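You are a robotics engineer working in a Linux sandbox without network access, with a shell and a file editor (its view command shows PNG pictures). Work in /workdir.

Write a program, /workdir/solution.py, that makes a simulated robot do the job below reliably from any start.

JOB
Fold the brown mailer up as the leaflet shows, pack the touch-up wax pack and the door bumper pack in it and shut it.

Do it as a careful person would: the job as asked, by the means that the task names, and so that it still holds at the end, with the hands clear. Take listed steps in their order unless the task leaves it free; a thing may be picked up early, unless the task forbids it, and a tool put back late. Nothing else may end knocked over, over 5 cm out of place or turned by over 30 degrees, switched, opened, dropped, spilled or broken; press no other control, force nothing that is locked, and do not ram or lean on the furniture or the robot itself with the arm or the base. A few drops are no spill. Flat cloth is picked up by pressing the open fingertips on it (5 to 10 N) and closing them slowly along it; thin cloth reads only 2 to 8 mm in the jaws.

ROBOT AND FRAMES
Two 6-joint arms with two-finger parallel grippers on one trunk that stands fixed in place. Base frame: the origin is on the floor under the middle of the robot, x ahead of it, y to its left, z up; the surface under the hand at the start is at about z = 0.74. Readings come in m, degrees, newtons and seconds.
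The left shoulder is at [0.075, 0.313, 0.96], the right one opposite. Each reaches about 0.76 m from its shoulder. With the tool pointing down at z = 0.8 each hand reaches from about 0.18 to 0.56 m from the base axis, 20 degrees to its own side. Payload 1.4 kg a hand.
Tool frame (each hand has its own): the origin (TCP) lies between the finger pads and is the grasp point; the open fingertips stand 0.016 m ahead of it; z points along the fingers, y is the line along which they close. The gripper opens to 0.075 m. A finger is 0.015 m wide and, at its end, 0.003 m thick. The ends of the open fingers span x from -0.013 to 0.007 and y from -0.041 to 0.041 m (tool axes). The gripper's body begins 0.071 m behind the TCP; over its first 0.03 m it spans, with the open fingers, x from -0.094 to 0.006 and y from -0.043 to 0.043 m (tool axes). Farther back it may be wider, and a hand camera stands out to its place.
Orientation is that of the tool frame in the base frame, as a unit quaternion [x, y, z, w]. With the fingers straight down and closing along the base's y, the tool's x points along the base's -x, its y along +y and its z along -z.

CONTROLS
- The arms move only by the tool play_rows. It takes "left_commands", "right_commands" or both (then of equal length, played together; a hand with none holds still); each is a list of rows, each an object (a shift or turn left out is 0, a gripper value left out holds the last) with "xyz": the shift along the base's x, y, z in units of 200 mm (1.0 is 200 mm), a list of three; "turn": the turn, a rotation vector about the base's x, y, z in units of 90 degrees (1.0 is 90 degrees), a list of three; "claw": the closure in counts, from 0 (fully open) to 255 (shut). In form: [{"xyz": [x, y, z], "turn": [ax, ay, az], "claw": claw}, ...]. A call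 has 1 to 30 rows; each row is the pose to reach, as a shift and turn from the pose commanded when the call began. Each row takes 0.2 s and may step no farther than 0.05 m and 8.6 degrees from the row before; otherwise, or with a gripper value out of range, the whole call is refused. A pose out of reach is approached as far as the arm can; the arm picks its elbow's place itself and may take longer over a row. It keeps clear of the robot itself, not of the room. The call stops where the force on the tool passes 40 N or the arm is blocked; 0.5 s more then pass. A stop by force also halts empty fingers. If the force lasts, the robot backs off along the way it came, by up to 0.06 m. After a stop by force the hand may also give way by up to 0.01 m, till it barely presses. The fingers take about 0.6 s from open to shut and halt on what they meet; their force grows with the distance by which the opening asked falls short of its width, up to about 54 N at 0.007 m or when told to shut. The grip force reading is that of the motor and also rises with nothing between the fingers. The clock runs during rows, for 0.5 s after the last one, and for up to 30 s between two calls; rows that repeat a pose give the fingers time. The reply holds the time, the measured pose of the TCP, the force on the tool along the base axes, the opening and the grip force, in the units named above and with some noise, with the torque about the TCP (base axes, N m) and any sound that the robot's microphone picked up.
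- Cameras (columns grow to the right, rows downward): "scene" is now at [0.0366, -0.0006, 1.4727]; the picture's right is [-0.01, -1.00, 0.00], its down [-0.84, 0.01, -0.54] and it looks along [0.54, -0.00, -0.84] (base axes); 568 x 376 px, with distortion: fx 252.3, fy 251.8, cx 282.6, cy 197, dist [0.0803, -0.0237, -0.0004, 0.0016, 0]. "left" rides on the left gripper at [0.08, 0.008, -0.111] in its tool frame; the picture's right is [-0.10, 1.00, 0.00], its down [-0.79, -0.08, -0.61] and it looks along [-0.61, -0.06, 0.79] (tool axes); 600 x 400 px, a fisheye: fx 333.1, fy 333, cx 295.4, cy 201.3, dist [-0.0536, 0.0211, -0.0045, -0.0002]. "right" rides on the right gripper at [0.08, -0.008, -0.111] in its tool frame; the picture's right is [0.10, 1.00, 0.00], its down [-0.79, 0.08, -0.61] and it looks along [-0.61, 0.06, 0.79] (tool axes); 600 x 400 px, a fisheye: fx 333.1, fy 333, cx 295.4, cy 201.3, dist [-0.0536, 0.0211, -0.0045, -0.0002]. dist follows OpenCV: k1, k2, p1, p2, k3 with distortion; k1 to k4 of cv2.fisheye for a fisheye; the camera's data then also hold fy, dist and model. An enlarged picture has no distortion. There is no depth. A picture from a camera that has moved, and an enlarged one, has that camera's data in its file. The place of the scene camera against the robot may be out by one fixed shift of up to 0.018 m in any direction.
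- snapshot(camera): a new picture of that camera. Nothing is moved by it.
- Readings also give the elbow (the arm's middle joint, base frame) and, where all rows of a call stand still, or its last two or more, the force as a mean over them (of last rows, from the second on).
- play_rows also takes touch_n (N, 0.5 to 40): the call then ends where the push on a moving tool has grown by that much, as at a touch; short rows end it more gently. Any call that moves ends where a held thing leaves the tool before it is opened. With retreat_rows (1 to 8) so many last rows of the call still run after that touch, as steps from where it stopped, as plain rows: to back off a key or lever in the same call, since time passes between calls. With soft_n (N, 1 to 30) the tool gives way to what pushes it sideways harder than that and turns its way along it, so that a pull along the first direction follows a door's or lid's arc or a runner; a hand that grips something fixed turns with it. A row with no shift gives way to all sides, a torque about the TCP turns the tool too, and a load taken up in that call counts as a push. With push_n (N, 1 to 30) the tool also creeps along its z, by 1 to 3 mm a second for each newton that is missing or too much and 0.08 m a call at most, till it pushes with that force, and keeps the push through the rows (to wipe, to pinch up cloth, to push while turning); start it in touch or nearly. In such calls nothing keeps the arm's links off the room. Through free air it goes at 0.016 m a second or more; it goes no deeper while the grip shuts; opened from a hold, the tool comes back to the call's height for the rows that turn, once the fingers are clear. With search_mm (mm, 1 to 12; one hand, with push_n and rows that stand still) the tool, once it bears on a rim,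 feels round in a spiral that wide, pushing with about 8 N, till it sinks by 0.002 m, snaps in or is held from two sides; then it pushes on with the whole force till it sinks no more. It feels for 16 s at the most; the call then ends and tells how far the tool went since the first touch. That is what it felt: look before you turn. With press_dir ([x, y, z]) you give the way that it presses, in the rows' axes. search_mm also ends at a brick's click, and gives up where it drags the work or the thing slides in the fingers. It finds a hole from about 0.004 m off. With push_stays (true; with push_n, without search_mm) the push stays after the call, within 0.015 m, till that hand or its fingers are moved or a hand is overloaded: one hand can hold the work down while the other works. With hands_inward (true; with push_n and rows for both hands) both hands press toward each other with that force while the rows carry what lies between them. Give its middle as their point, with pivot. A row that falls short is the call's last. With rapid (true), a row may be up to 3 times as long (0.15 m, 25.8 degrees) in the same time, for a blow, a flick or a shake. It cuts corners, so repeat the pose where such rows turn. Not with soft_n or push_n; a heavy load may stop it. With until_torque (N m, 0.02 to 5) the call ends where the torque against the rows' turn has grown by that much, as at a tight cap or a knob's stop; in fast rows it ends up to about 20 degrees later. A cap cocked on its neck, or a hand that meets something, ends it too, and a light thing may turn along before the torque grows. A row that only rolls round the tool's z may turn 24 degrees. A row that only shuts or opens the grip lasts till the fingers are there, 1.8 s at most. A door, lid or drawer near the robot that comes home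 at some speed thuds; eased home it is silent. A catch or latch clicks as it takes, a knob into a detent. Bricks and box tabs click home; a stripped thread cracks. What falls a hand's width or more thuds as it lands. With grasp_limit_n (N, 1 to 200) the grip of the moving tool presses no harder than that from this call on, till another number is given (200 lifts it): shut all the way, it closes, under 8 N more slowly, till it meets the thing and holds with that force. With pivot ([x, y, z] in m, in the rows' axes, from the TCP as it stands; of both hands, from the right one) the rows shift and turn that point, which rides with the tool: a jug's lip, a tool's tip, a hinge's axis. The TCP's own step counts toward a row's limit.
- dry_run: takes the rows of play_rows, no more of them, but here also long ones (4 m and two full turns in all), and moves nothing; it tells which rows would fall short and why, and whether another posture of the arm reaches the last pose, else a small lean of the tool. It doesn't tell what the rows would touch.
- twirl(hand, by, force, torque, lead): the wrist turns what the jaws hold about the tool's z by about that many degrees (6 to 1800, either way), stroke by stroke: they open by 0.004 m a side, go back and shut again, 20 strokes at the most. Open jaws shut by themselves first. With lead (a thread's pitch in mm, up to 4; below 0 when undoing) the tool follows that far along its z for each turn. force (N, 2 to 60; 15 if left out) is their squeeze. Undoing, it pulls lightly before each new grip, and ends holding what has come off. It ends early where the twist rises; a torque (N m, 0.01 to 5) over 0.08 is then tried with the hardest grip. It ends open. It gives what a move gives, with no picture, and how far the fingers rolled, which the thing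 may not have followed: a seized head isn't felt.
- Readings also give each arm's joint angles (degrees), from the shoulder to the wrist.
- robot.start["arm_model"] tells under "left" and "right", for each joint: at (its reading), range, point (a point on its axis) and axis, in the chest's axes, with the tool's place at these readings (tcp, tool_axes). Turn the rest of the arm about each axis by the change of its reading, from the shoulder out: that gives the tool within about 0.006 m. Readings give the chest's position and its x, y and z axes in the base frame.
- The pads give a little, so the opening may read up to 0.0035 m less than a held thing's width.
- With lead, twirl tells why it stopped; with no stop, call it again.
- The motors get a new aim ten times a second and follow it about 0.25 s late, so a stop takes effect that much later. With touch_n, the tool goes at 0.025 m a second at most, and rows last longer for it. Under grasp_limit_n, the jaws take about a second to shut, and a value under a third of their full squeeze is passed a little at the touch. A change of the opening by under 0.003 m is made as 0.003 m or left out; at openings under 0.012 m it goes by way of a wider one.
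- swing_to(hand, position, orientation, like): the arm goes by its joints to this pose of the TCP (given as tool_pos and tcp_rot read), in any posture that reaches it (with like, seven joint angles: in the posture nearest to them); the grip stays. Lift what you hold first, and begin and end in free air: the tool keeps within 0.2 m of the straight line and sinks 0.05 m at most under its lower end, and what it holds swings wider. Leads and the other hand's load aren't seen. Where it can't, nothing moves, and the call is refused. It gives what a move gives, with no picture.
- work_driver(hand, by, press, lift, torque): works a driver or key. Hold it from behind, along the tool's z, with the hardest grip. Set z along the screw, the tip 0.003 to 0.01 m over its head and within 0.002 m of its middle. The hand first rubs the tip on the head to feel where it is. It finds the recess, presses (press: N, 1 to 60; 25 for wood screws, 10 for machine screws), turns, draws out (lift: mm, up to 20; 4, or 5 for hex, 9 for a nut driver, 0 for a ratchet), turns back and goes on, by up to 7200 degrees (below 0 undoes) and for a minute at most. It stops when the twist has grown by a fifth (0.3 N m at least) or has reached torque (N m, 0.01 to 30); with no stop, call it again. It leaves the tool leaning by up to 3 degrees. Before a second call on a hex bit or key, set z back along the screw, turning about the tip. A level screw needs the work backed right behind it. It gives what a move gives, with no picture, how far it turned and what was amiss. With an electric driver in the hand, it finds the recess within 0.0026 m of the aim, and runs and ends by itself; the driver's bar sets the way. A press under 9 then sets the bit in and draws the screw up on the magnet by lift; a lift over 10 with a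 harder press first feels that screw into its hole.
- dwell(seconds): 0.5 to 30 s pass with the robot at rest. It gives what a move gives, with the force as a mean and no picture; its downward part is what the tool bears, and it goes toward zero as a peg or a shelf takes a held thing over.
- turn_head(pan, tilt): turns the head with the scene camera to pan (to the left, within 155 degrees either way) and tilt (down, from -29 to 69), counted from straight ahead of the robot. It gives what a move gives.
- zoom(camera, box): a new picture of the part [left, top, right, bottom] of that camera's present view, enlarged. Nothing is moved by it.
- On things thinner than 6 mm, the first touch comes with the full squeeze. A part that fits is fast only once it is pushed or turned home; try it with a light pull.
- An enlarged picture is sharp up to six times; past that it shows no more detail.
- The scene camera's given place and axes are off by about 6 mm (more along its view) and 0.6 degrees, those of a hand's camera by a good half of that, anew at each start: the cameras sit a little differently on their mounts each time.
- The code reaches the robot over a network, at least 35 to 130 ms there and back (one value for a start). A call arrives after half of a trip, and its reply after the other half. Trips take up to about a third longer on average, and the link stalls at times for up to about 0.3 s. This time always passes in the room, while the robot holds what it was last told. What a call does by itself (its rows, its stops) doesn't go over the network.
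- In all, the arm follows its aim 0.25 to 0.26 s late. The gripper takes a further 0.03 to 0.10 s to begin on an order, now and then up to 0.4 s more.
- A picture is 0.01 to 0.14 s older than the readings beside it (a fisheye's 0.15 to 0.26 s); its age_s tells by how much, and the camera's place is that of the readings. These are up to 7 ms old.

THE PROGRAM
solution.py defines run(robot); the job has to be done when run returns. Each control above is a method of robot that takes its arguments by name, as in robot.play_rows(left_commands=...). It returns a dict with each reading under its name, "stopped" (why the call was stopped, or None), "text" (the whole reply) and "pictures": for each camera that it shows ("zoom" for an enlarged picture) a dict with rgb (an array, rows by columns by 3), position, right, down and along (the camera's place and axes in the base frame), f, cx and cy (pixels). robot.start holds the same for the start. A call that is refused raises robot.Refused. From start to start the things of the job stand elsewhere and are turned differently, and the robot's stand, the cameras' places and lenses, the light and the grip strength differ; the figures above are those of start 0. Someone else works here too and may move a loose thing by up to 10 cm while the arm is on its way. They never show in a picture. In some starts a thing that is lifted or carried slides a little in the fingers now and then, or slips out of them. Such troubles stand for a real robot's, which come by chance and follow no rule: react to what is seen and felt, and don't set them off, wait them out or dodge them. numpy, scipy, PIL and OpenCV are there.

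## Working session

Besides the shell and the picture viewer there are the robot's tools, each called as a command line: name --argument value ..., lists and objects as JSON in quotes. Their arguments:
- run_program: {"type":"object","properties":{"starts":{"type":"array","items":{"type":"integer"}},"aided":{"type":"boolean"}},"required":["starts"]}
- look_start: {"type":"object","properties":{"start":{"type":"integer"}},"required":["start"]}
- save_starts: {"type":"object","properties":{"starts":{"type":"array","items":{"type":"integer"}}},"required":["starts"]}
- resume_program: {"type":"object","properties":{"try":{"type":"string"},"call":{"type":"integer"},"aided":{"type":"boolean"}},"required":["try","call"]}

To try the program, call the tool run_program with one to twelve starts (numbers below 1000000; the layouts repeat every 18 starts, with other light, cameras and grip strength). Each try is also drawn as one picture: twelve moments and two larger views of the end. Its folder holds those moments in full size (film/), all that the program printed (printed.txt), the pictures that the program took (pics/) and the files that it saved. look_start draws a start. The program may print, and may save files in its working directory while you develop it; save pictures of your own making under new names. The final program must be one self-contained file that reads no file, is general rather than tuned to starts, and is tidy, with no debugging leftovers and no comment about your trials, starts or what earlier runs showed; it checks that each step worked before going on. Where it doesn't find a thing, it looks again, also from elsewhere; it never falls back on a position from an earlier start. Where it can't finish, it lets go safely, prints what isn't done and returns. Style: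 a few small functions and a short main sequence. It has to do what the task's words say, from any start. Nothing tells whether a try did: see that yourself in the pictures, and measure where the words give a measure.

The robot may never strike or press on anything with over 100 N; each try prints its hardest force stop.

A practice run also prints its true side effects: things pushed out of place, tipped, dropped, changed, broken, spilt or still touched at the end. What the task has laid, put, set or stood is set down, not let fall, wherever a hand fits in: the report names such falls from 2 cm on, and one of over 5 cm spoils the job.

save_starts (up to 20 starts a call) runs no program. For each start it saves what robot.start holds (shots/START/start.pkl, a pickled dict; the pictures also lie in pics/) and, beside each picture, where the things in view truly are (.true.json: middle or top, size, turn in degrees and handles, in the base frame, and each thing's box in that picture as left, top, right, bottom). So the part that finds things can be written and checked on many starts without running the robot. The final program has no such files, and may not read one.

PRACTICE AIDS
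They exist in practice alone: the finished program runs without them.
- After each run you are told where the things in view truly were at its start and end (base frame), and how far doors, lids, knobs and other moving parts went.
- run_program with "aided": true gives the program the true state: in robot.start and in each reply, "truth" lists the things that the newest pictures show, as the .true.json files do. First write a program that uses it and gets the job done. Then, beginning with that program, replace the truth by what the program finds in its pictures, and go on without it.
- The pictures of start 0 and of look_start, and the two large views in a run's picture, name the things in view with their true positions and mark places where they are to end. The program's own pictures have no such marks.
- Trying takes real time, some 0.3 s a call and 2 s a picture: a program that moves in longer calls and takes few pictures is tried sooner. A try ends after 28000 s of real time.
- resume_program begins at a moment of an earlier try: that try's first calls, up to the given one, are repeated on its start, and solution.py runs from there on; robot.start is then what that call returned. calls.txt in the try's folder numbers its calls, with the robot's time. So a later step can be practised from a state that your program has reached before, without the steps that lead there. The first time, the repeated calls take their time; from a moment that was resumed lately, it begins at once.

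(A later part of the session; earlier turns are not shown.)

View /workdir/tmp/a.png

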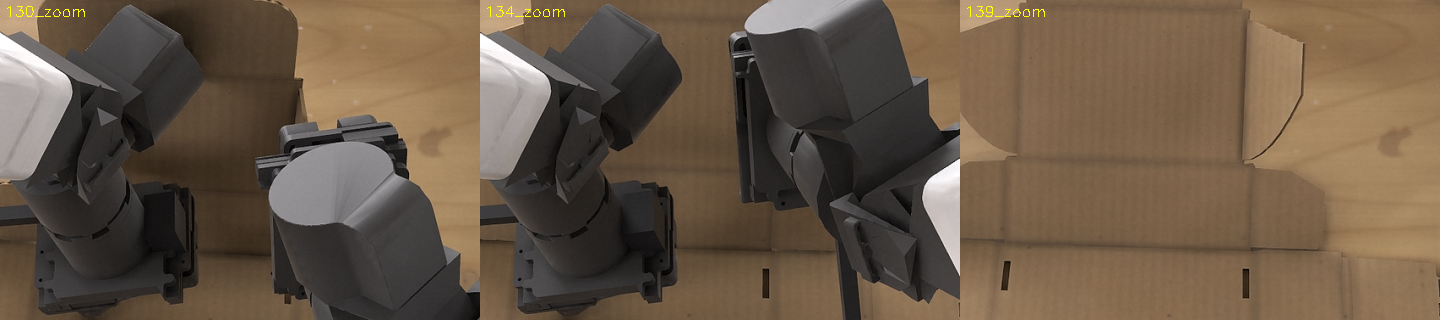

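```bash
cd /workdir; ls; ls src runs | head -80
```

```text
__pycache__
chk.py
core.py
d1.py
d2.py
e.py
fitj.py
l.sh
lib.py
mk.sh
old
pics
runs
shots
solution.py
src
start0
t1.py
t10.py
t2.py
t3.py
t4.py
t5.py
t6.py
t7.py
t8.py
t9.py
tmp
tools.py
vis.py
x.py
xc.py
runs:
002_start0
003_start0
004_start0
005_start4
006_start4
007_start0
008_start4
009_start4
010_start11
010_start15
011_start11
011_start15
012_start11
013_start11
014_start11
015_start11
016_start11
017_start11
018_start11
019_start11
020_start11
021_start11
022_start11
023_start11
024_start11
025_start11
026_start11
027_start11

src:
a_model.py
b_sight.py
c_arm.py
d_calib.py
dev.py
e_steps.py
```

```bash
cd /workdir; cat src/a_model.py src/c_arm.py
```

```text
"""Folds a flat mailer into a box, packs it and shuts it.

Lengths are in mm, angles in degrees and forces in N. The mailer's own frame has its origin on the table under
the middle of the box floor, u toward the lid, v to the left and h upward.
"""
from collections import namedtuple

import cv2
import numpy as np
from scipy.ndimage import gaussian_filter1d
from scipy.spatial.transform import Rotation

TABLE = 740.0
CARD = 2.8
SIDES = {"left": 1, "right": -1}
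UP = np.array([0, 0, 1.0])


class Trouble(Exception):
    """A step could not be done."""


def unit(vectors):
    vectors = np.asarray(vectors, float)
    return vectors / (np.linalg.norm(vectors, axis=-1, keepdims=True) + 1e-12)


def spin(*vector):
    """The rotation matrix of a rotation vector."""
    return cv2.Rodrigues(np.radians(np.array(vector, float)))[0]


def turn_between(before, after):
    return Rotation.from_matrix(after @ before.T).as_rotvec(degrees=True)


def sin(angle):
    return np.sin(np.radians(angle))


def cos(angle):
    return np.cos(np.radians(angle))


# ---------------------------------------------------------------- the mailer's shape

Panel = namedtuple("Panel", "parent hinge outward outline")
Marks = namedtuple("Marks", "points halves normals kinds")
EDGE, CREASE, SLOT, HIDDEN = range(4)


def blank_panels():
    """The panels of the flat blank, each creased onto its parent."""
    def strip(near, far, half):
        return [(near, -half), (far, -half), (far, half), (near, half)]

    def panel(parent, hinge, outward, outline):
        return Panel(parent, np.array([*hinge, 0.0]), np.array([*outward, 0.0]), np.array(outline, float))

    tuck = [(228.6, 77.3), (263.2, 77.3), (274.2, 74.4), (282.3, 66.3), (285.2, 55.3)]
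    ear = np.array([(59.7, 90.2), (59.7, 138.3), (63.7, 142.3), (101.3, 142.3), (115.8, 117.8), (117.3, 90.2)])
    wing = [(122, 82.3), (123.3, 90.8), (129, 102.6), (144.9, 119.5), (167.5, 135.7), (203.5, 135.7), (222, 82.3)]
    panels = {
        "floor": panel(None, (0, 0), (1, 0), strip(-56.6, 56.6, 93.2)),
        "front wall": panel("floor", (-56.6, 0), (-1, 0), strip(-119, -56.6, 90.2)),
        "back wall": panel("floor", (56.6, 0), (1, 0), strip(56.6, 119.3, 90.2)),
        "lid": panel("back wall", (119.3, 0), (1, 0), strip(119.3, 228.6, 82.3)),
        "tuck flap": panel("lid", (228.6, 0), (1, 0), tuck + [(u, -v) for u, v in tuck[::-1]]),
    }
    for side, sign in SIDES.items():
        for name, parent, outline in (
                ("front ear", "front wall", ear * (-1, 1)),
                ("back ear", "back wall", ear),
                ("lid wing", "lid", wing),
                ("outer wall", "floor", [(-57.8, 93.2), (-57.8, 156.4), (57.8, 156.4), (57.8, 93.2)]),
                ("wall top", f"{side} outer wall", [(-53.8, 156.4), (-53.5, 163.2), (53.5, 163.2), (53.8, 156.4)]),
                ("inner wall", f"{side} wall top", [(-53.5, 163.2), (-50.8, 223.8), (50.8, 223.8), (53.5, 163.2)])):
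            outline = np.array(outline) * (1, sign)
            panels[f"{side} {name}"] = panel(parent, (0, outline[0, 1]), (0, sign), outline)
    return panels


PANELS = blank_panels()


def crease_at(name, point):
    """The panel whose crease runs through this point of a panel's outline, if any."""
    for other, (parent, hinge, outward, outline) in PANELS.items():
        if parent and name in (other, parent) and abs((point - hinge[:2]) @ outward[:2]) < 0.1:
            ends = outline[abs((outline - hinge[:2]) @ outward[:2]) < 0.1] @ outward[[1, 0]]
            if ends.min() <= point @ outward[[1, 0]] <= ends.max():
                return other
    return None


def blank_marks():
    """Short straight pieces of the cut edges, creases and slots, and the panel that each lies on."""
    lines = [("floor", np.array((18, 86.7)) * (u, v), np.array((41, 86.7)) * (u, v), SLOT)
             for u in (1, -1) for v in (1, -1)]
    for name, panel in PANELS.items():
        lines += [(name, a, b, EDGE) for a, b in zip(panel.outline, np.roll(panel.outline, -1, 0))]
    rows = []
    for name, a, b, kind in lines:
        length = np.linalg.norm(b - a)
        count = int(np.ceil(length / 20))
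        normal = unit(b - a)[::-1] * (1, -1)
        normal *= np.sign(normal @ (a - PANELS[name].outline.mean(0)))
        for point in a + np.outer(np.arange(count) + 0.5, b - a) / count:
            crease = crease_at(name, point)
            tab = abs(point[1]) > 223 and 12 < abs(point[0]) < 38
            notch = point[0] < -118 and abs(point[1]) < 14
            if crease in (None, name) and not tab and not notch and length > 4:
                rows.append((name, [*point, 0], [*(b - a) / count / 2, 0], [*normal, 0], CREASE if crease else kind))
    owners, *columns = map(np.array, zip(*rows))
    return owners, Marks(*columns)


OWNERS, MARKS = blank_marks()


def panel_frames(shape):
    """Axes and origin of each panel for a shape: the mailer's x, y and yaw and the angles of its creases."""
    frames = {"floor": (spin(0, 0, shape["yaw"]), np.array([shape["x"], shape["y"], TABLE + CARD / 2]))}
    for name, (parent, hinge, outward, _) in PANELS.items():
        if parent:
            axes, origin = frames[parent]
            folded = axes @ spin(*np.array([outward[1], -outward[0], 0]) * shape.get(name, 0))
            frames[name] = folded, origin + (axes - folded) @ hinge
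    return frames


def hidden_points(frames, points, eye):
    """Which of the points lie behind a panel, seen from the eye."""
    hidden = np.zeros(len(points), bool)
    for name, (axes, origin) in frames.items():
        local, seer, corners = (points - origin) @ axes, (eye - origin) @ axes, PANELS[name].outline
        crossing = local + (seer - local) * local[:, 2:] / (local[:, 2:] - seer[2])
        sides, rays = np.roll(corners, -1, 0) - corners, crossing[:, None, :2] - corners
        turns = sides[:, 0] * rays[..., 1] - sides[:, 1] * rays[..., 0]
        hidden |= (local[:, 2] * np.sign(seer[2]) < -CARD) & ((turns > 0).all(1) | (turns < 0).all(1))
    return hidden


def placed_marks(shape, eye):
    """The marks in the base frame, on the face of the card that is turned to the eye."""
    frames = panel_frames(shape)
    axes, origins = map(np.array, zip(*(frames[name] for name in OWNERS)))
    points, halves, normals = (np.einsum("nij,nj->ni", axes, column) for column in MARKS[:3])
    facing = np.sign(((eye - origins - points) * axes[:, :, 2]).sum(1))
    points = points + origins + axes[:, :, 2] * facing[:, None] * CARD / 2
    folded = np.array([shape.get(name, 0) > 25 for name in OWNERS]) & (MARKS.kinds == CREASE)
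    kinds = np.where(folded | hidden_points(frames, points, eye), HIDDEN, MARKS.kinds)
    return Marks(points, halves, normals, kinds)


# ---------------------------------------------------------------- arms

Goal = namedtuple("Goal", "tip axes force jaws", defaults=(np.zeros(3), None))
JOINTS = [0, 1, 3, 4, 5, 6]
TIP = 16.0
OPEN = 75.0
DOWN = spin(0, 180, 0)
STIFFNESS = np.radians([80, 80, 80, 10, 10, 10])
FRICTION = np.array([0.27, 0.65, 0.53, 0.42, 0.42, 0.38])
FLEX = np.array([0.12, 0.12, 0.15, 0.3, 0.5, 0.5])


class Arm:
    """An arm's joints: what they read, how far that is off, and what to command so that the fingertips arrive."""

    def __init__(self, side, start):
        model, chest = start["arm_model"][side], np.array(start["chest axes"]).T
        self.side, self.sign = side, SIDES[side]
        self.home, self.limits = np.array(model["at"])[JOINTS], np.array(model["range"])[JOINTS]
        self.pivots = (np.array(model["point"])[JOINTS] @ chest.T + start["chest position"]) * 1e3
        self.shafts = unit(np.array(model["axis"])[JOINTS] @ chest.T)
        self.axes = Rotation.from_matrix(chest @ np.array(model["tool_axes"]).T).as_matrix()
        self.tip = (chest @ model["tcp"] + start["chest position"]) * 1e3 + TIP * self.axes[:, 2]
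        self.offsets, self.friction, self.joints = np.zeros(6), FRICTION, self.home
        self.read(start)
        self.restart()

    def read(self, reply):
        self.read_axes = Rotation.from_quat(reply[f"{self.side}_tcp_rot"]).as_matrix()
        self.read_tip = np.array(reply[f"{self.side}_tool_pos"]) * 1e3 + TIP * self.read_axes[:, 2]
        self.joints = self.solve(self.read_tip, self.read_axes, np.array(reply[f"{self.side}_joint angles"])[JOINTS])
        self.width = reply[f"{self.side}_grip_width"] * 1e3

    def restart(self):
        """Takes the place where the arm stands as the one that it was sent to."""
        self.command, self.aim, self.drift = Goal(self.read_tip, self.read_axes), self.joints, np.zeros(6)
        self.goal = Goal(*self.true_pose())

    def chain(self, joints):
        """Fingertip, tool axes, and each joint's pivot and shaft."""
        turn, shift, pivots, shafts = np.eye(3), np.zeros(3), [], []
        for pivot, shaft, angle in zip(self.pivots, self.shafts, joints - self.home):
            pivots.append(turn @ pivot + shift)
            shafts.append(turn @ shaft)
            turn = turn @ spin(*shaft * angle)
            shift = pivots[-1] - turn @ pivot
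        return turn @ self.tip + shift, turn @ self.axes, np.array(pivots), np.array(shafts)

    def solve(self, tip, axes, joints):
        for _ in range(60):
            at, turned, pivots, shafts = self.chain(joints)
            miss = np.r_[tip - at, 4 * turn_between(turned, axes)]
            if np.linalg.norm(miss) < 0.02:
                break
            slopes = np.vstack([np.radians(np.cross(shafts, at - pivots)).T, 4 * shafts.T])
            step = np.linalg.solve(slopes.T @ slopes + 0.01 * np.eye(6), slopes.T @ miss)
            joints = joints + step * min(1, 15 / abs(step).max())
            joints[2] = max(joints[2], 28)
        return joints

    def torques(self, joints, force):
        """The joint torques (N m) that carry the arm's weight, and those that push the fingertip with a force."""
        tip, axes, pivots, shafts = self.chain(joints)
        centres = [pivots[0], *(pivots[1:4] + pivots[2:5]) / 2, pivots[5], tip + axes @ (-30, 0, -116)]
        weights = np.array([0, 9.8, 9.8, 3.9, 3.9, 7.8])
        moments = [weights[k:] @ (centres[k:] - pivots[k]) for k in range(6)]
        return ((shafts * np.cross(moments, (0, 0, 1))).sum(1) / 1e3,
                (shafts * np.cross(tip - pivots, force)).sum(1) / 1e3)

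    def bend(self, joints):
        """By how much the true joint angles exceed those that are read."""
        return self.offsets - FLEX * self.torques(joints, np.zeros(3))[0]

    def true_pose(self, joints=None):
        joints = self.joints if joints is None else joints
        return self.chain(joints + self.bend(joints))[:2]

    def lead(self, goal):
        """The pose to command for a goal: ahead of it by the joints' friction and by the give under the force."""
        bend = self.bend(self.aim)
        aim = self.solve(goal.tip, goal.axes, self.aim + bend) - bend
        self.drift = np.clip(self.drift + (aim - self.aim) / 0.1, -1, 1)
        self.aim, self.goal = aim, goal
        ahead = aim + self.drift * self.friction + self.torques(aim, goal.force)[1] / STIFFNESS
        return Goal(*self.chain(ahead)[:2], jaws=goal.jaws)

    def rows(self, commands):
        """The rows of one call that leads through the commanded poses."""
        (tip, axes, *_), self.command = self.command, commands[-1]
        rows = []
        for command in commands:
            shift = command.tip - tip - TIP * (command.axes - axes)[:, 2]
            rows.append({"xyz": (shift / 200).tolist(), "turn": (turn_between(axes, command.axes) / 90).tolist()})
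            if command.jaws is not None:
                rows[-1]["claw"] = int(round(255 * (1 - command.jaws / OPEN)))
        return rows


def between(start, end, count):
    """Evenly spaced goals after start, up to end."""
    turn = turn_between(start.axes, end.axes)
    opening = end.jaws if start.jaws is None else start.jaws
    return [Goal(start.tip + part * (end.tip - start.tip), spin(*part * turn) @ start.axes,
                 start.force + part * (end.force - start.force),
                 None if end.jaws is None else opening + part * (end.jaws - opening))
            for part in np.arange(1, count + 1) / count]


def in_step(routes, pace, swing):
    """Goals along the arms' routes, as many for each, at most pace (mm) and swing (degrees) apart."""
    def rows_needed(start, end):
        way = np.linalg.norm(end.tip - start.tip) + 2 * np.linalg.norm(end.force - start.force)
        return int(np.ceil(max(1, way / pace, np.linalg.norm(turn_between(start.axes, end.axes)) / swing)))
    paths = {arm: [] for arm in routes}
    for leg in range(1, max(map(len, routes.values()))):
        ends = {arm: (route[min(leg, len(route)) - 1], route[min(leg, len(route) - 1)]) for arm, route in routes.items()}
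        count = max(rows_needed(*pair) for pair in ends.values())
        for arm, pair in ends.items():
            paths[arm] += between(*pair, count)
    return paths


class Rig:
    """The robot, its two arms and what is known of the mailer."""

    def __init__(self, robot):
        self.robot = robot
        self.arms = self.left, self.right = Arm("left", robot.start), Arm("right", robot.start)
        self.shape = {}

    def call(self, name, **arguments):
        reply = getattr(self.robot, name)(**arguments)
        for arm in self.arms:
            if f"{arm.side}_tool_pos" in reply:
                arm.read(reply)
        return reply

    def move(self, routes, pace=30, **options):
        """Leads each arm through its goals; arms move together, goal by goal."""
        paths = in_step({arm: [arm.goal, *route] for arm, route in routes.items()}, pace, min(5.5, pace / 2))
        paths = in_step({arm: [arm.command, *map(arm.lead, path)] for arm, path in paths.items()}, 45, 8)
        for first in range(0, max(map(len, paths.values())), 30):
            rows = {f"{arm.side}_commands": arm.rows(path[first:first + 30]) for arm, path in paths.items()}
            reply = self.call("play_rows", **rows, **options)
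            if reply["stopped"] or "out of reach" in reply["text"]:
                for arm in routes:
                    arm.restart()
                raise Trouble(f"a move was cut short ({reply['stopped'] or 'out of reach'})")
        return reply

    def goal(self, tip, axes, force=(0, 0, 0), jaws=0):
        """A goal given in the mailer's frame."""
        yaw = spin(0, 0, self.shape["yaw"])
        return Goal(yaw @ tip + (self.shape["x"], self.shape["y"], TABLE), yaw @ axes, yaw @ force, jaws)

    def place_of(self, arm):
        """Where an arm's fingertips are in the mailer's frame."""
        tip = arm.true_pose()[0]
        return (tip - (self.shape["x"], self.shape["y"], TABLE)) @ spin(0, 0, self.shape["yaw"])


def posture(arm, lean=0, pitch=0, turn=0):
    """Tool axes with the wrist pitched toward the robot, leaned out to its own side, and then swung to the front."""
    return spin(0, 0, arm.sign * turn) @ spin(-arm.sign * lean, 0, 0) @ spin(0, -pitch, 0) @ DOWN
```

```bash
cd /workdir; cat src/e_steps.py src/dev.py xc.py x.py mk.sh l.sh tools.py
```

```text
# ---------------------------------------------------------------- moving and holding the mailer

def locate(rig, spread=(6, 6, 2)):
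    """Looks where the mailer lies now."""
    view = scene_view(rig, placed_marks(rig.shape, rig.overview.camera.origin).points)
    rig.shape, support = fit_pose(view, rig.shape, spread)
    return support


def on_table(shape, point):
    return spin(0, 0, shape["yaw"]) @ point + (shape["x"], shape["y"], TABLE)


def sliding_spots(rig, target):
    """A spot on the card for each hand: far apart, and in easy reach before and after the slide."""
    def strain(arm, spot):
        places = [on_table(shape, spot) for shape in (rig.shape, target)]
        return max(max(0, 280 - x, np.hypot(x - 75, arm.sign * y - 305) - 500, -arm.sign * y) for x, y, _ in places)
    spots = [(0, 195), (0, 125), (30, 125)] + [(-88, 118), (88, 118), (185, 108)] * (rig.shape.get("back wall", 0) < 10)
    pairs = [(np.array([*a, CARD]), np.array([b[0], -b[1], CARD])) for a in spots for b in spots]
    best = max(pairs, key=lambda pair: np.linalg.norm(pair[0] - pair[1]) - 5 * sum(map(strain, rig.arms, pair)))
    return dict(zip(rig.arms, best))


def slide(rig, **target):
    """Presses a fingertip on either side of the mailer and slides it to the target x, y and yaw."""
    start, target = rig.shape, {**rig.shape, **target}
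    stages = [{name: start[name] + part * (target[name] - start[name]) for name in ("x", "y", "yaw")}
              for part in np.linspace(0, 1, 7)]
    routes = {}
    for arm, spot in sliding_spots(rig, target).items():
        tips, axes = [on_table(stage, spot) for stage in stages], posture(arm, 15, 0, -10)
        pulls = 4 * unit(np.gradient(tips, axis=0)) + (0, 0, -8)
        routes[arm] = [Goal(tips[0] + (0, 0, rise), axes, jaws=0) for rise in (70, 10)]
        routes[arm] += [Goal(tip, axes, pull) for tip, pull in zip(tips[:1] + tips, [np.array([0, 0, -8]), *pulls])]
    rig.move({arm: route[:1] for arm, route in routes.items()})
    rig.move({arm: route[1:] for arm, route in routes.items()}, 7)
    rig.shape = target
    for arm in rig.arms: show(rig, arm, 'slid')
    let_go(rig, *rig.arms)
    park(rig)
    return locate(rig, (12, 12, 4))


def let_go(rig, *arms):
    """Eases the fingertips' push off where they stand, and lifts them."""
    rig.move({arm: [Goal(arm.true_pose()[0] + (0, 0, rise), arm.goal.axes, np.array([0, 0, push]))
                    for rise, push in ((0, -5), (0, 0), (40, 0))] for arm in arms}, 12)


def hold(rig, arm, spot, axes, force=12):
    """Presses the card to the table with a fingertip."""
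    rig.move({arm: [rig.goal((*spot, 90), axes)]})
    rig.move({arm: [rig.goal((*spot, 12), axes), rig.goal((*spot, CARD), axes), rig.goal((*spot, CARD), axes, (0, 0, -force))]}, 10)


def on_flap(rig, name, angle, reach, along, behind=0):
    """In the mailer's frame: the point so far from a flap's crease, along it and behind it, with the flap at an angle."""
    _, hinge, outward, _ = PANELS[name]
    axes, origin = panel_frames({**rig.shape, name: angle, "x": 0, "y": 0, "yaw": 0})[name]
    return origin + axes @ (hinge + reach * outward + along * abs(outward[[1, 0, 2]]) - behind * UP) - TABLE * UP


def pad_goal(rig, point, axes, toward, force=(0, 0, 0), jaws=40):
    """A goal that puts one finger's end at a point, with the other finger toward the given side of it."""
    return rig.goal(point + axes[:, 1] * np.sign(axes[:, 1] @ toward) * jaws / 2, axes, force, jaws)


def pry(rig, arm, name, width, along, axes, force):
    """Lifts a flat flap's edge by the friction of a finger's pad till it stays ajar, then gets the pad under it."""
    inward, edge = -PANELS[name].outward, on_flap(rig, name, 0, width, along, CARD / 2)

    def pad(point, push=(0, 0, 0)):
        return pad_goal(rig, point, axes, inward, push)

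    def lifted(angle):
        radial, rising = cos(angle) * inward - sin(angle) * UP, sin(angle) * inward + cos(angle) * UP
        return pad(on_flap(rig, name, angle, width, along, CARD / 2) + (miss @ inward) * radial + miss[2] * rising,
                   force * (radial + min(0.5, angle / 30) * rising))
    landing = [pad(edge - 8 * inward + 10 * UP), pad(edge - 8 * inward, -3 * UP)]
    rig.move({arm: [pad(edge - 8 * inward + 70 * UP)]})
    rig.move({arm: [*landing, pad(edge, force * inward - 3 * UP)]}, 6)
    start = rig.place_of(arm)
    miss = (arm.true_pose()[0] - arm.goal.tip) @ spin(0, 0, rig.shape["yaw"])
    log('pry', name, 'miss', miss)
    for arc in (3, 10, 20), (28,), (36,), (44,), (52,):
        rig.move({arm: [*map(lifted, arc)]}, 4)
        log('  ', arc[-1], rig.place_of(arm) - start)
        if rig.place_of(arm)[2] - start[2] > 0.4 * width + 2:
            break
    rig.call("dwell", seconds=4); show(rig, arm, 'pry')
    rig.move({arm: [pad(edge - 10 * inward + 20 * UP), *landing, pad(edge, 2 * inward - 2 * UP)]}, 6)
    show(rig, arm, 'bite')


def sweep(rig, arm, name, reach, along, angles, axes, force=3):
    """Pushes a flap that is ajar through the angles with a finger's pad."""
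    inward = -PANELS[name].outward
    rig.move({arm: [pad_goal(rig, on_flap(rig, name, angle, reach, along, CARD / 2), axes, inward,
                             force * (sin(angle) * inward + cos(angle) * UP)) for angle in angles]}, 6)


# ================================================================ DEV
import pickle, base64, traceback, time
SHORT={'front wall':'F','back wall':'B','left front ear':'lfe','right front ear':'rfe','left back ear':'lbe','right back ear':'rbe','left outer wall':'lo','left wall top':'lt','left inner wall':'li','right outer wall':'ro','right wall top':'rt','right inner wall':'ri','lid':'L','left lid wing':'lw','right lid wing':'rw','tuck flap':'T'}
LOG=open('log.txt','w'); REC=[]; PICS=[]
def fmt(x,n=0):
    if isinstance(x,(np.ndarray,list,tuple)): return ' '.join(fmt(v,n) for v in x)
    if isinstance(x,(float,np.floating)): return '%.*f'%(n,x)
    return str(x)
def log(*a,n=1): print(*[fmt(x,n) for x in a],file=LOG,flush=True)
_call=Rig.call
def call(rig,name,**k):
    r=_call(rig,name,**k); rig.n=getattr(rig,'n',0)+1
    extra=[l for l in r['text'].split('\n') if l.strip() and not l.startswith(('left_','right_','time','chest','head','taken')) and 'joints allow' not in l and 'its own' not in l]
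    if r['stopped'] or extra: log(rig.n,name,r['stopped'],str(extra)[-260:])
    if r.get('truth') and r.get('pictures'): rig.truth={t['name']:t for t in r['truth']}
    if name in('play_rows','dwell'):
        rig.last={k:v for k,v in r.items() if k not in('text','truth','pictures')}
        REC.append(dict(n=rig.n,r=rig.last,arms={a.side:dict(q=a.joints,aim=a.aim,drift=a.drift,fr=a.friction,cmd=tuple(a.command)[:2],goal=tuple(a.goal)) for a in rig.arms if a.side+'_commands' in k}))
    return r
Rig.call=call
def true_shape(rig):
    T=getattr(rig,'truth',{}); m=T.get('brown mailer'); s={k:T['brown mailer '+k]['now'] for k in SHORT if 'brown mailer '+k in T}
    if m: s.update(x=m['centre'][0]*1e3,y=m['centre'][1]*1e3,yaw=(m['yaw']+270)%360-180,tilt=m['tilt'],z=m['centre'][2]*1e3)
    return s
def tlog(rig,tag=''):
    s=true_shape(rig)
    log(rig.n,tag,'TRUE',[s.get(k,'?') for k in('x','y','yaw')],'tilt %s z %s'%(s['tilt'],s['z']) if s.get('tilt') or s.get('z',0)>742.5 else '',' '.join('%s=%.0f'%(v,s[k]) for k,v in SHORT.items() if abs(s.get(k,0))>=1),n=0)
def peek(rig,tag='',at=(0,0,30),half=130):
    c=rig.goal(np.array(at,float),DOWN).tip
    v=scene_view(rig,[c+(0,half,0),c-(0,half,0)],0); tlog(rig,tag); PICS.append((rig.n,tag,dict(rig.shape),true_shape(rig),tuple(v.camera))); return v
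def show(rig,arm,tag=''):
    Y=spin(0,0,rig.shape['yaw']); t,R=arm.true_pose()
    log(rig.n,tag,arm.side[0],'tip',fmt(rig.place_of(arm),1),'err',fmt((t-arm.goal.tip)@Y,1),'rot',fmt(turn_between(arm.goal.axes,R)@Y,1),'F',fmt(np.array(rig.last[arm.side+'_force'])@Y),'w',fmt(arm.width,1))
def follow(rig):
    """take the mailer's pose from the truth, as a change since calibration"""
    s=true_shape(rig); a,b=rig.anchor; d=b['yaw']-a['yaw']; p=spin(0,0,d)@[s['x']-a['x'],s['y']-a['y'],0]
    rig.shape.update(x=b['x']+p[0],y=b['y']+p[1],yaw=s['yaw']+d)
def save(rig,name):
    d={k:v for k,v in rig.__dict__.items() if k!='robot'}
    o=rig.overview; d['overview']=({k:v for k,v in o.picture.items() if k!='rgb'},o.colours.shape,tuple(o.camera))
    d['arms']=[{**a.__dict__,'goal':tuple(a.goal),'command':tuple(a.command)} for a in rig.arms]; del d['left'],d['right']
    pickle.dump(d,open('ck_%s.pkl'%name,'wb')); log('CHECKPOINT',name,'call',rig.n)
def load(robot,blob):
    d=pickle.loads(base64.b64decode(blob)); rig=Rig.__new__(Rig); rig.__dict__.update(d); rig.robot=robot; arms=[]
    for s in d['arms']:
        a=Arm.__new__(Arm); a.__dict__.update(s); a.goal=Goal(*s['goal']); a.command=Goal(*s['command']); arms.append(a)
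    rig.arms=rig.left,rig.right=tuple(arms); p,sh,cam=d['overview']
    rig.overview=View({**p,'rgb':np.zeros(sh,np.uint8)}); rig.overview.camera=Camera(*cam); return rig
def run(robot):
    rig=load(robot,CHECKPOINT) if CHECKPOINT else Rig(robot)
    try: experiment(rig)
    except Exception: log(traceback.format_exc()[-700:])
    pickle.dump((REC,PICS),open('rec.pkl','wb'))
def start(rig):
    t=time.process_time(); support,trust,fit,shots,mounts=calibrate(rig)
    log('support',support,'trust',np.sort(trust)[:6],'scene',fit.values,fit.support.mean(),'cpu',time.process_time()-t,n=2)
    peek(rig,'cal',(60,0,0),300); log('shape',list(rig.shape.values())); rig.anchor=(true_shape(rig),dict(rig.shape))
    pickle.dump([(a.side,q,v.picture) for a,q,v in shots],open('shots.pkl','wb')); save(rig,'cal')
def go(rig,arm,tag,*goals,pace=6,at=None,half=110):
    rig.move({arm:list(goals)},pace); show(rig,arm,tag)
    if at is not None: peek(rig,tag,at,half)
def hpeek(rig,arm,tag='',box=(150,130,450,330)):
    rig.call('zoom',camera=arm.side,box=list(box)); tlog(rig,tag)
def dry(rig,arm,tip,ax):
    c=arm.command; g=Goal(np.array(tip,float),ax); rows=arm.rows([Goal(g.tip+60*UP,ax),g]); arm.command=c
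    r=rig.robot.dry_run(**{arm.side+'_commands':rows}); rig.n+=1; t=r['text']
    return 'body' if 'body' in t else 'joint' if 'at its end' in t else 'other' if 'short' in t else 'ok'
def experiment(rig):
    L,R=rig.arms; at=(90,-60,50); G=rig.goal; W='right lid wing'
    def handle(a,pitch,jaws=0,f=0):
        rig.shape.update({'back wall':a}); p=on_flap(rig,W,80,26,172)
        return G(p,spin(0,-a,0)@spin(10,0,0)@spin(0,a-pitch,0)@DOWN,f*np.array([-sin(a),0,cos(a)]),jaws)
    rig.move({R:[handle(0,15,0)]},grasp_limit_n=15); show(rig,R,'light')
    for a in 20,40,60,80,100:
        go(rig,R,'a%d'%a,handle(a-10,15+(a-10)/2,0,3),handle(a,15+a/2,0,3),at=at,half=170)
    rig.call('dwell',seconds=5); show(rig,R,'dwell'); save(rig,'a100')
    rig.move({R:[handle(90,60,0,1),handle(75,55,0,0),handle(75,55,30,0)]},6); peek(rig,'open',at,170)
    g=R.goal; go(rig,R,'out',Goal(g.tip-50*g.axes[:,2],g.axes),pace=12); let_go(rig,L); park(rig); peek(rig,'rest',at,170); save(rig,'rest')
    for p in (-15,0,-90),(-20,0,-90),(-25,0,-90),(-30,0,-90),(-25,15,-90),(55,0,30),(55,0,45):
        log(p,[(x,dry(rig,L,(x,25 if p[0]<0 else 70,743),posture(L,*p))) for x in (300,315,330,345)])
#!/bin/bash
# ./mk.sh [checkpoint file]
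cd /workdir; cat src/[a-h]_*.py > core.py
{ cat core.py src/dev.py xc.py x.py; if [ -n "$1" ]; then echo "CHECKPOINT='$(base64 -w0 $1)'"; else echo "CHECKPOINT=None"; fi; } > solution.py
python3 -m py_compile solution.py
#!/bin/bash
cd /workdir; r=$(ls -d runs/* | sort -t/ -k2 -n | tail -1); cat $r/log.txt
import json, cv2, numpy as np, glob
def load(path):
    c=json.load(open(path.replace('.png','.json')))
    for k in ('position','right','down','along','dist'):
        if k in c: c[k]=np.array(c[k],float)
    c['rgb']=cv2.imread(path)[:,:,::-1].copy()
    return c
def proj(c,P):
    P=np.asarray(P,float); q=(P-c['position'])@np.array([c['right'],c['down'],c['along']]).T
    x,y=q[...,0]/q[...,2],q[...,1]/q[...,2]
    if c.get('model')=='fisheye':
        r=np.hypot(q[...,0],q[...,1])+1e-12; t=np.arctan2(r,q[...,2]); k=c['dist']
        d=t*(1+k[0]*t**2+k[1]*t**4+k[2]*t**6+k[3]*t**8); x,y=q[...,0]/r*d,q[...,1]/r*d
    elif 'dist' in c:
        k=c['dist']; r=x*x+y*y; g=1+k[0]*r+k[1]*r*r+k[4]*r**3
        x,y=x*g+2*k[2]*x*y+k[3]*(r+2*x*x),y*g+k[2]*(r+2*y*y)+2*k[3]*x*y
    return np.stack([c['f']*x+c['cx'],c.get('fy',c['f'])*y+c['cy']],-1)
def sheet(files,out,cols=3,w=568):
    ims=[]
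    for f in files:
        i=cv2.imread(f) if isinstance(f,str) else f
        i=cv2.resize(i,(w,int(w*2/3)),interpolation=cv2.INTER_AREA if w<i.shape[1] else cv2.INTER_CUBIC)
        if isinstance(f,str): cv2.putText(i,f.split('/')[-1][:-4],(4,16),0,0.5,(0,255,255),1)
        ims.append(i)
    while len(ims)%cols: ims.append(ims[0]*0)
    cv2.imwrite(out,np.vstack([np.hstack(ims[k:k+cols]) for k in range(0,len(ims),cols)]))
if __name__=='__main__':
    import sys
    run=sorted(glob.glob('runs/*'),key=lambda s:int(s.split('/')[1].split('_')[0]))[-1] if sys.argv[1]=='last' else glob.glob('runs/%s*'%sys.argv[1])[0]
    fs=[f for f in sorted(glob.glob(run+'/pics/*.png')) if not f.split('/')[-1].startswith('000')]
    cols=int(sys.argv[2]) if len(sys.argv)>2 else 3
    w=int(sys.argv[3]) if len(sys.argv)>3 else 480
    if len(sys.argv)>4: fs=eval('fs[%s]'%sys.argv[4])
    import os; os.path.exists('tmp/a.png') and os.remove('tmp/a.png')
    print(run,len(fs)); fs and sheet(fs,'tmp/a.png',cols,w)
```

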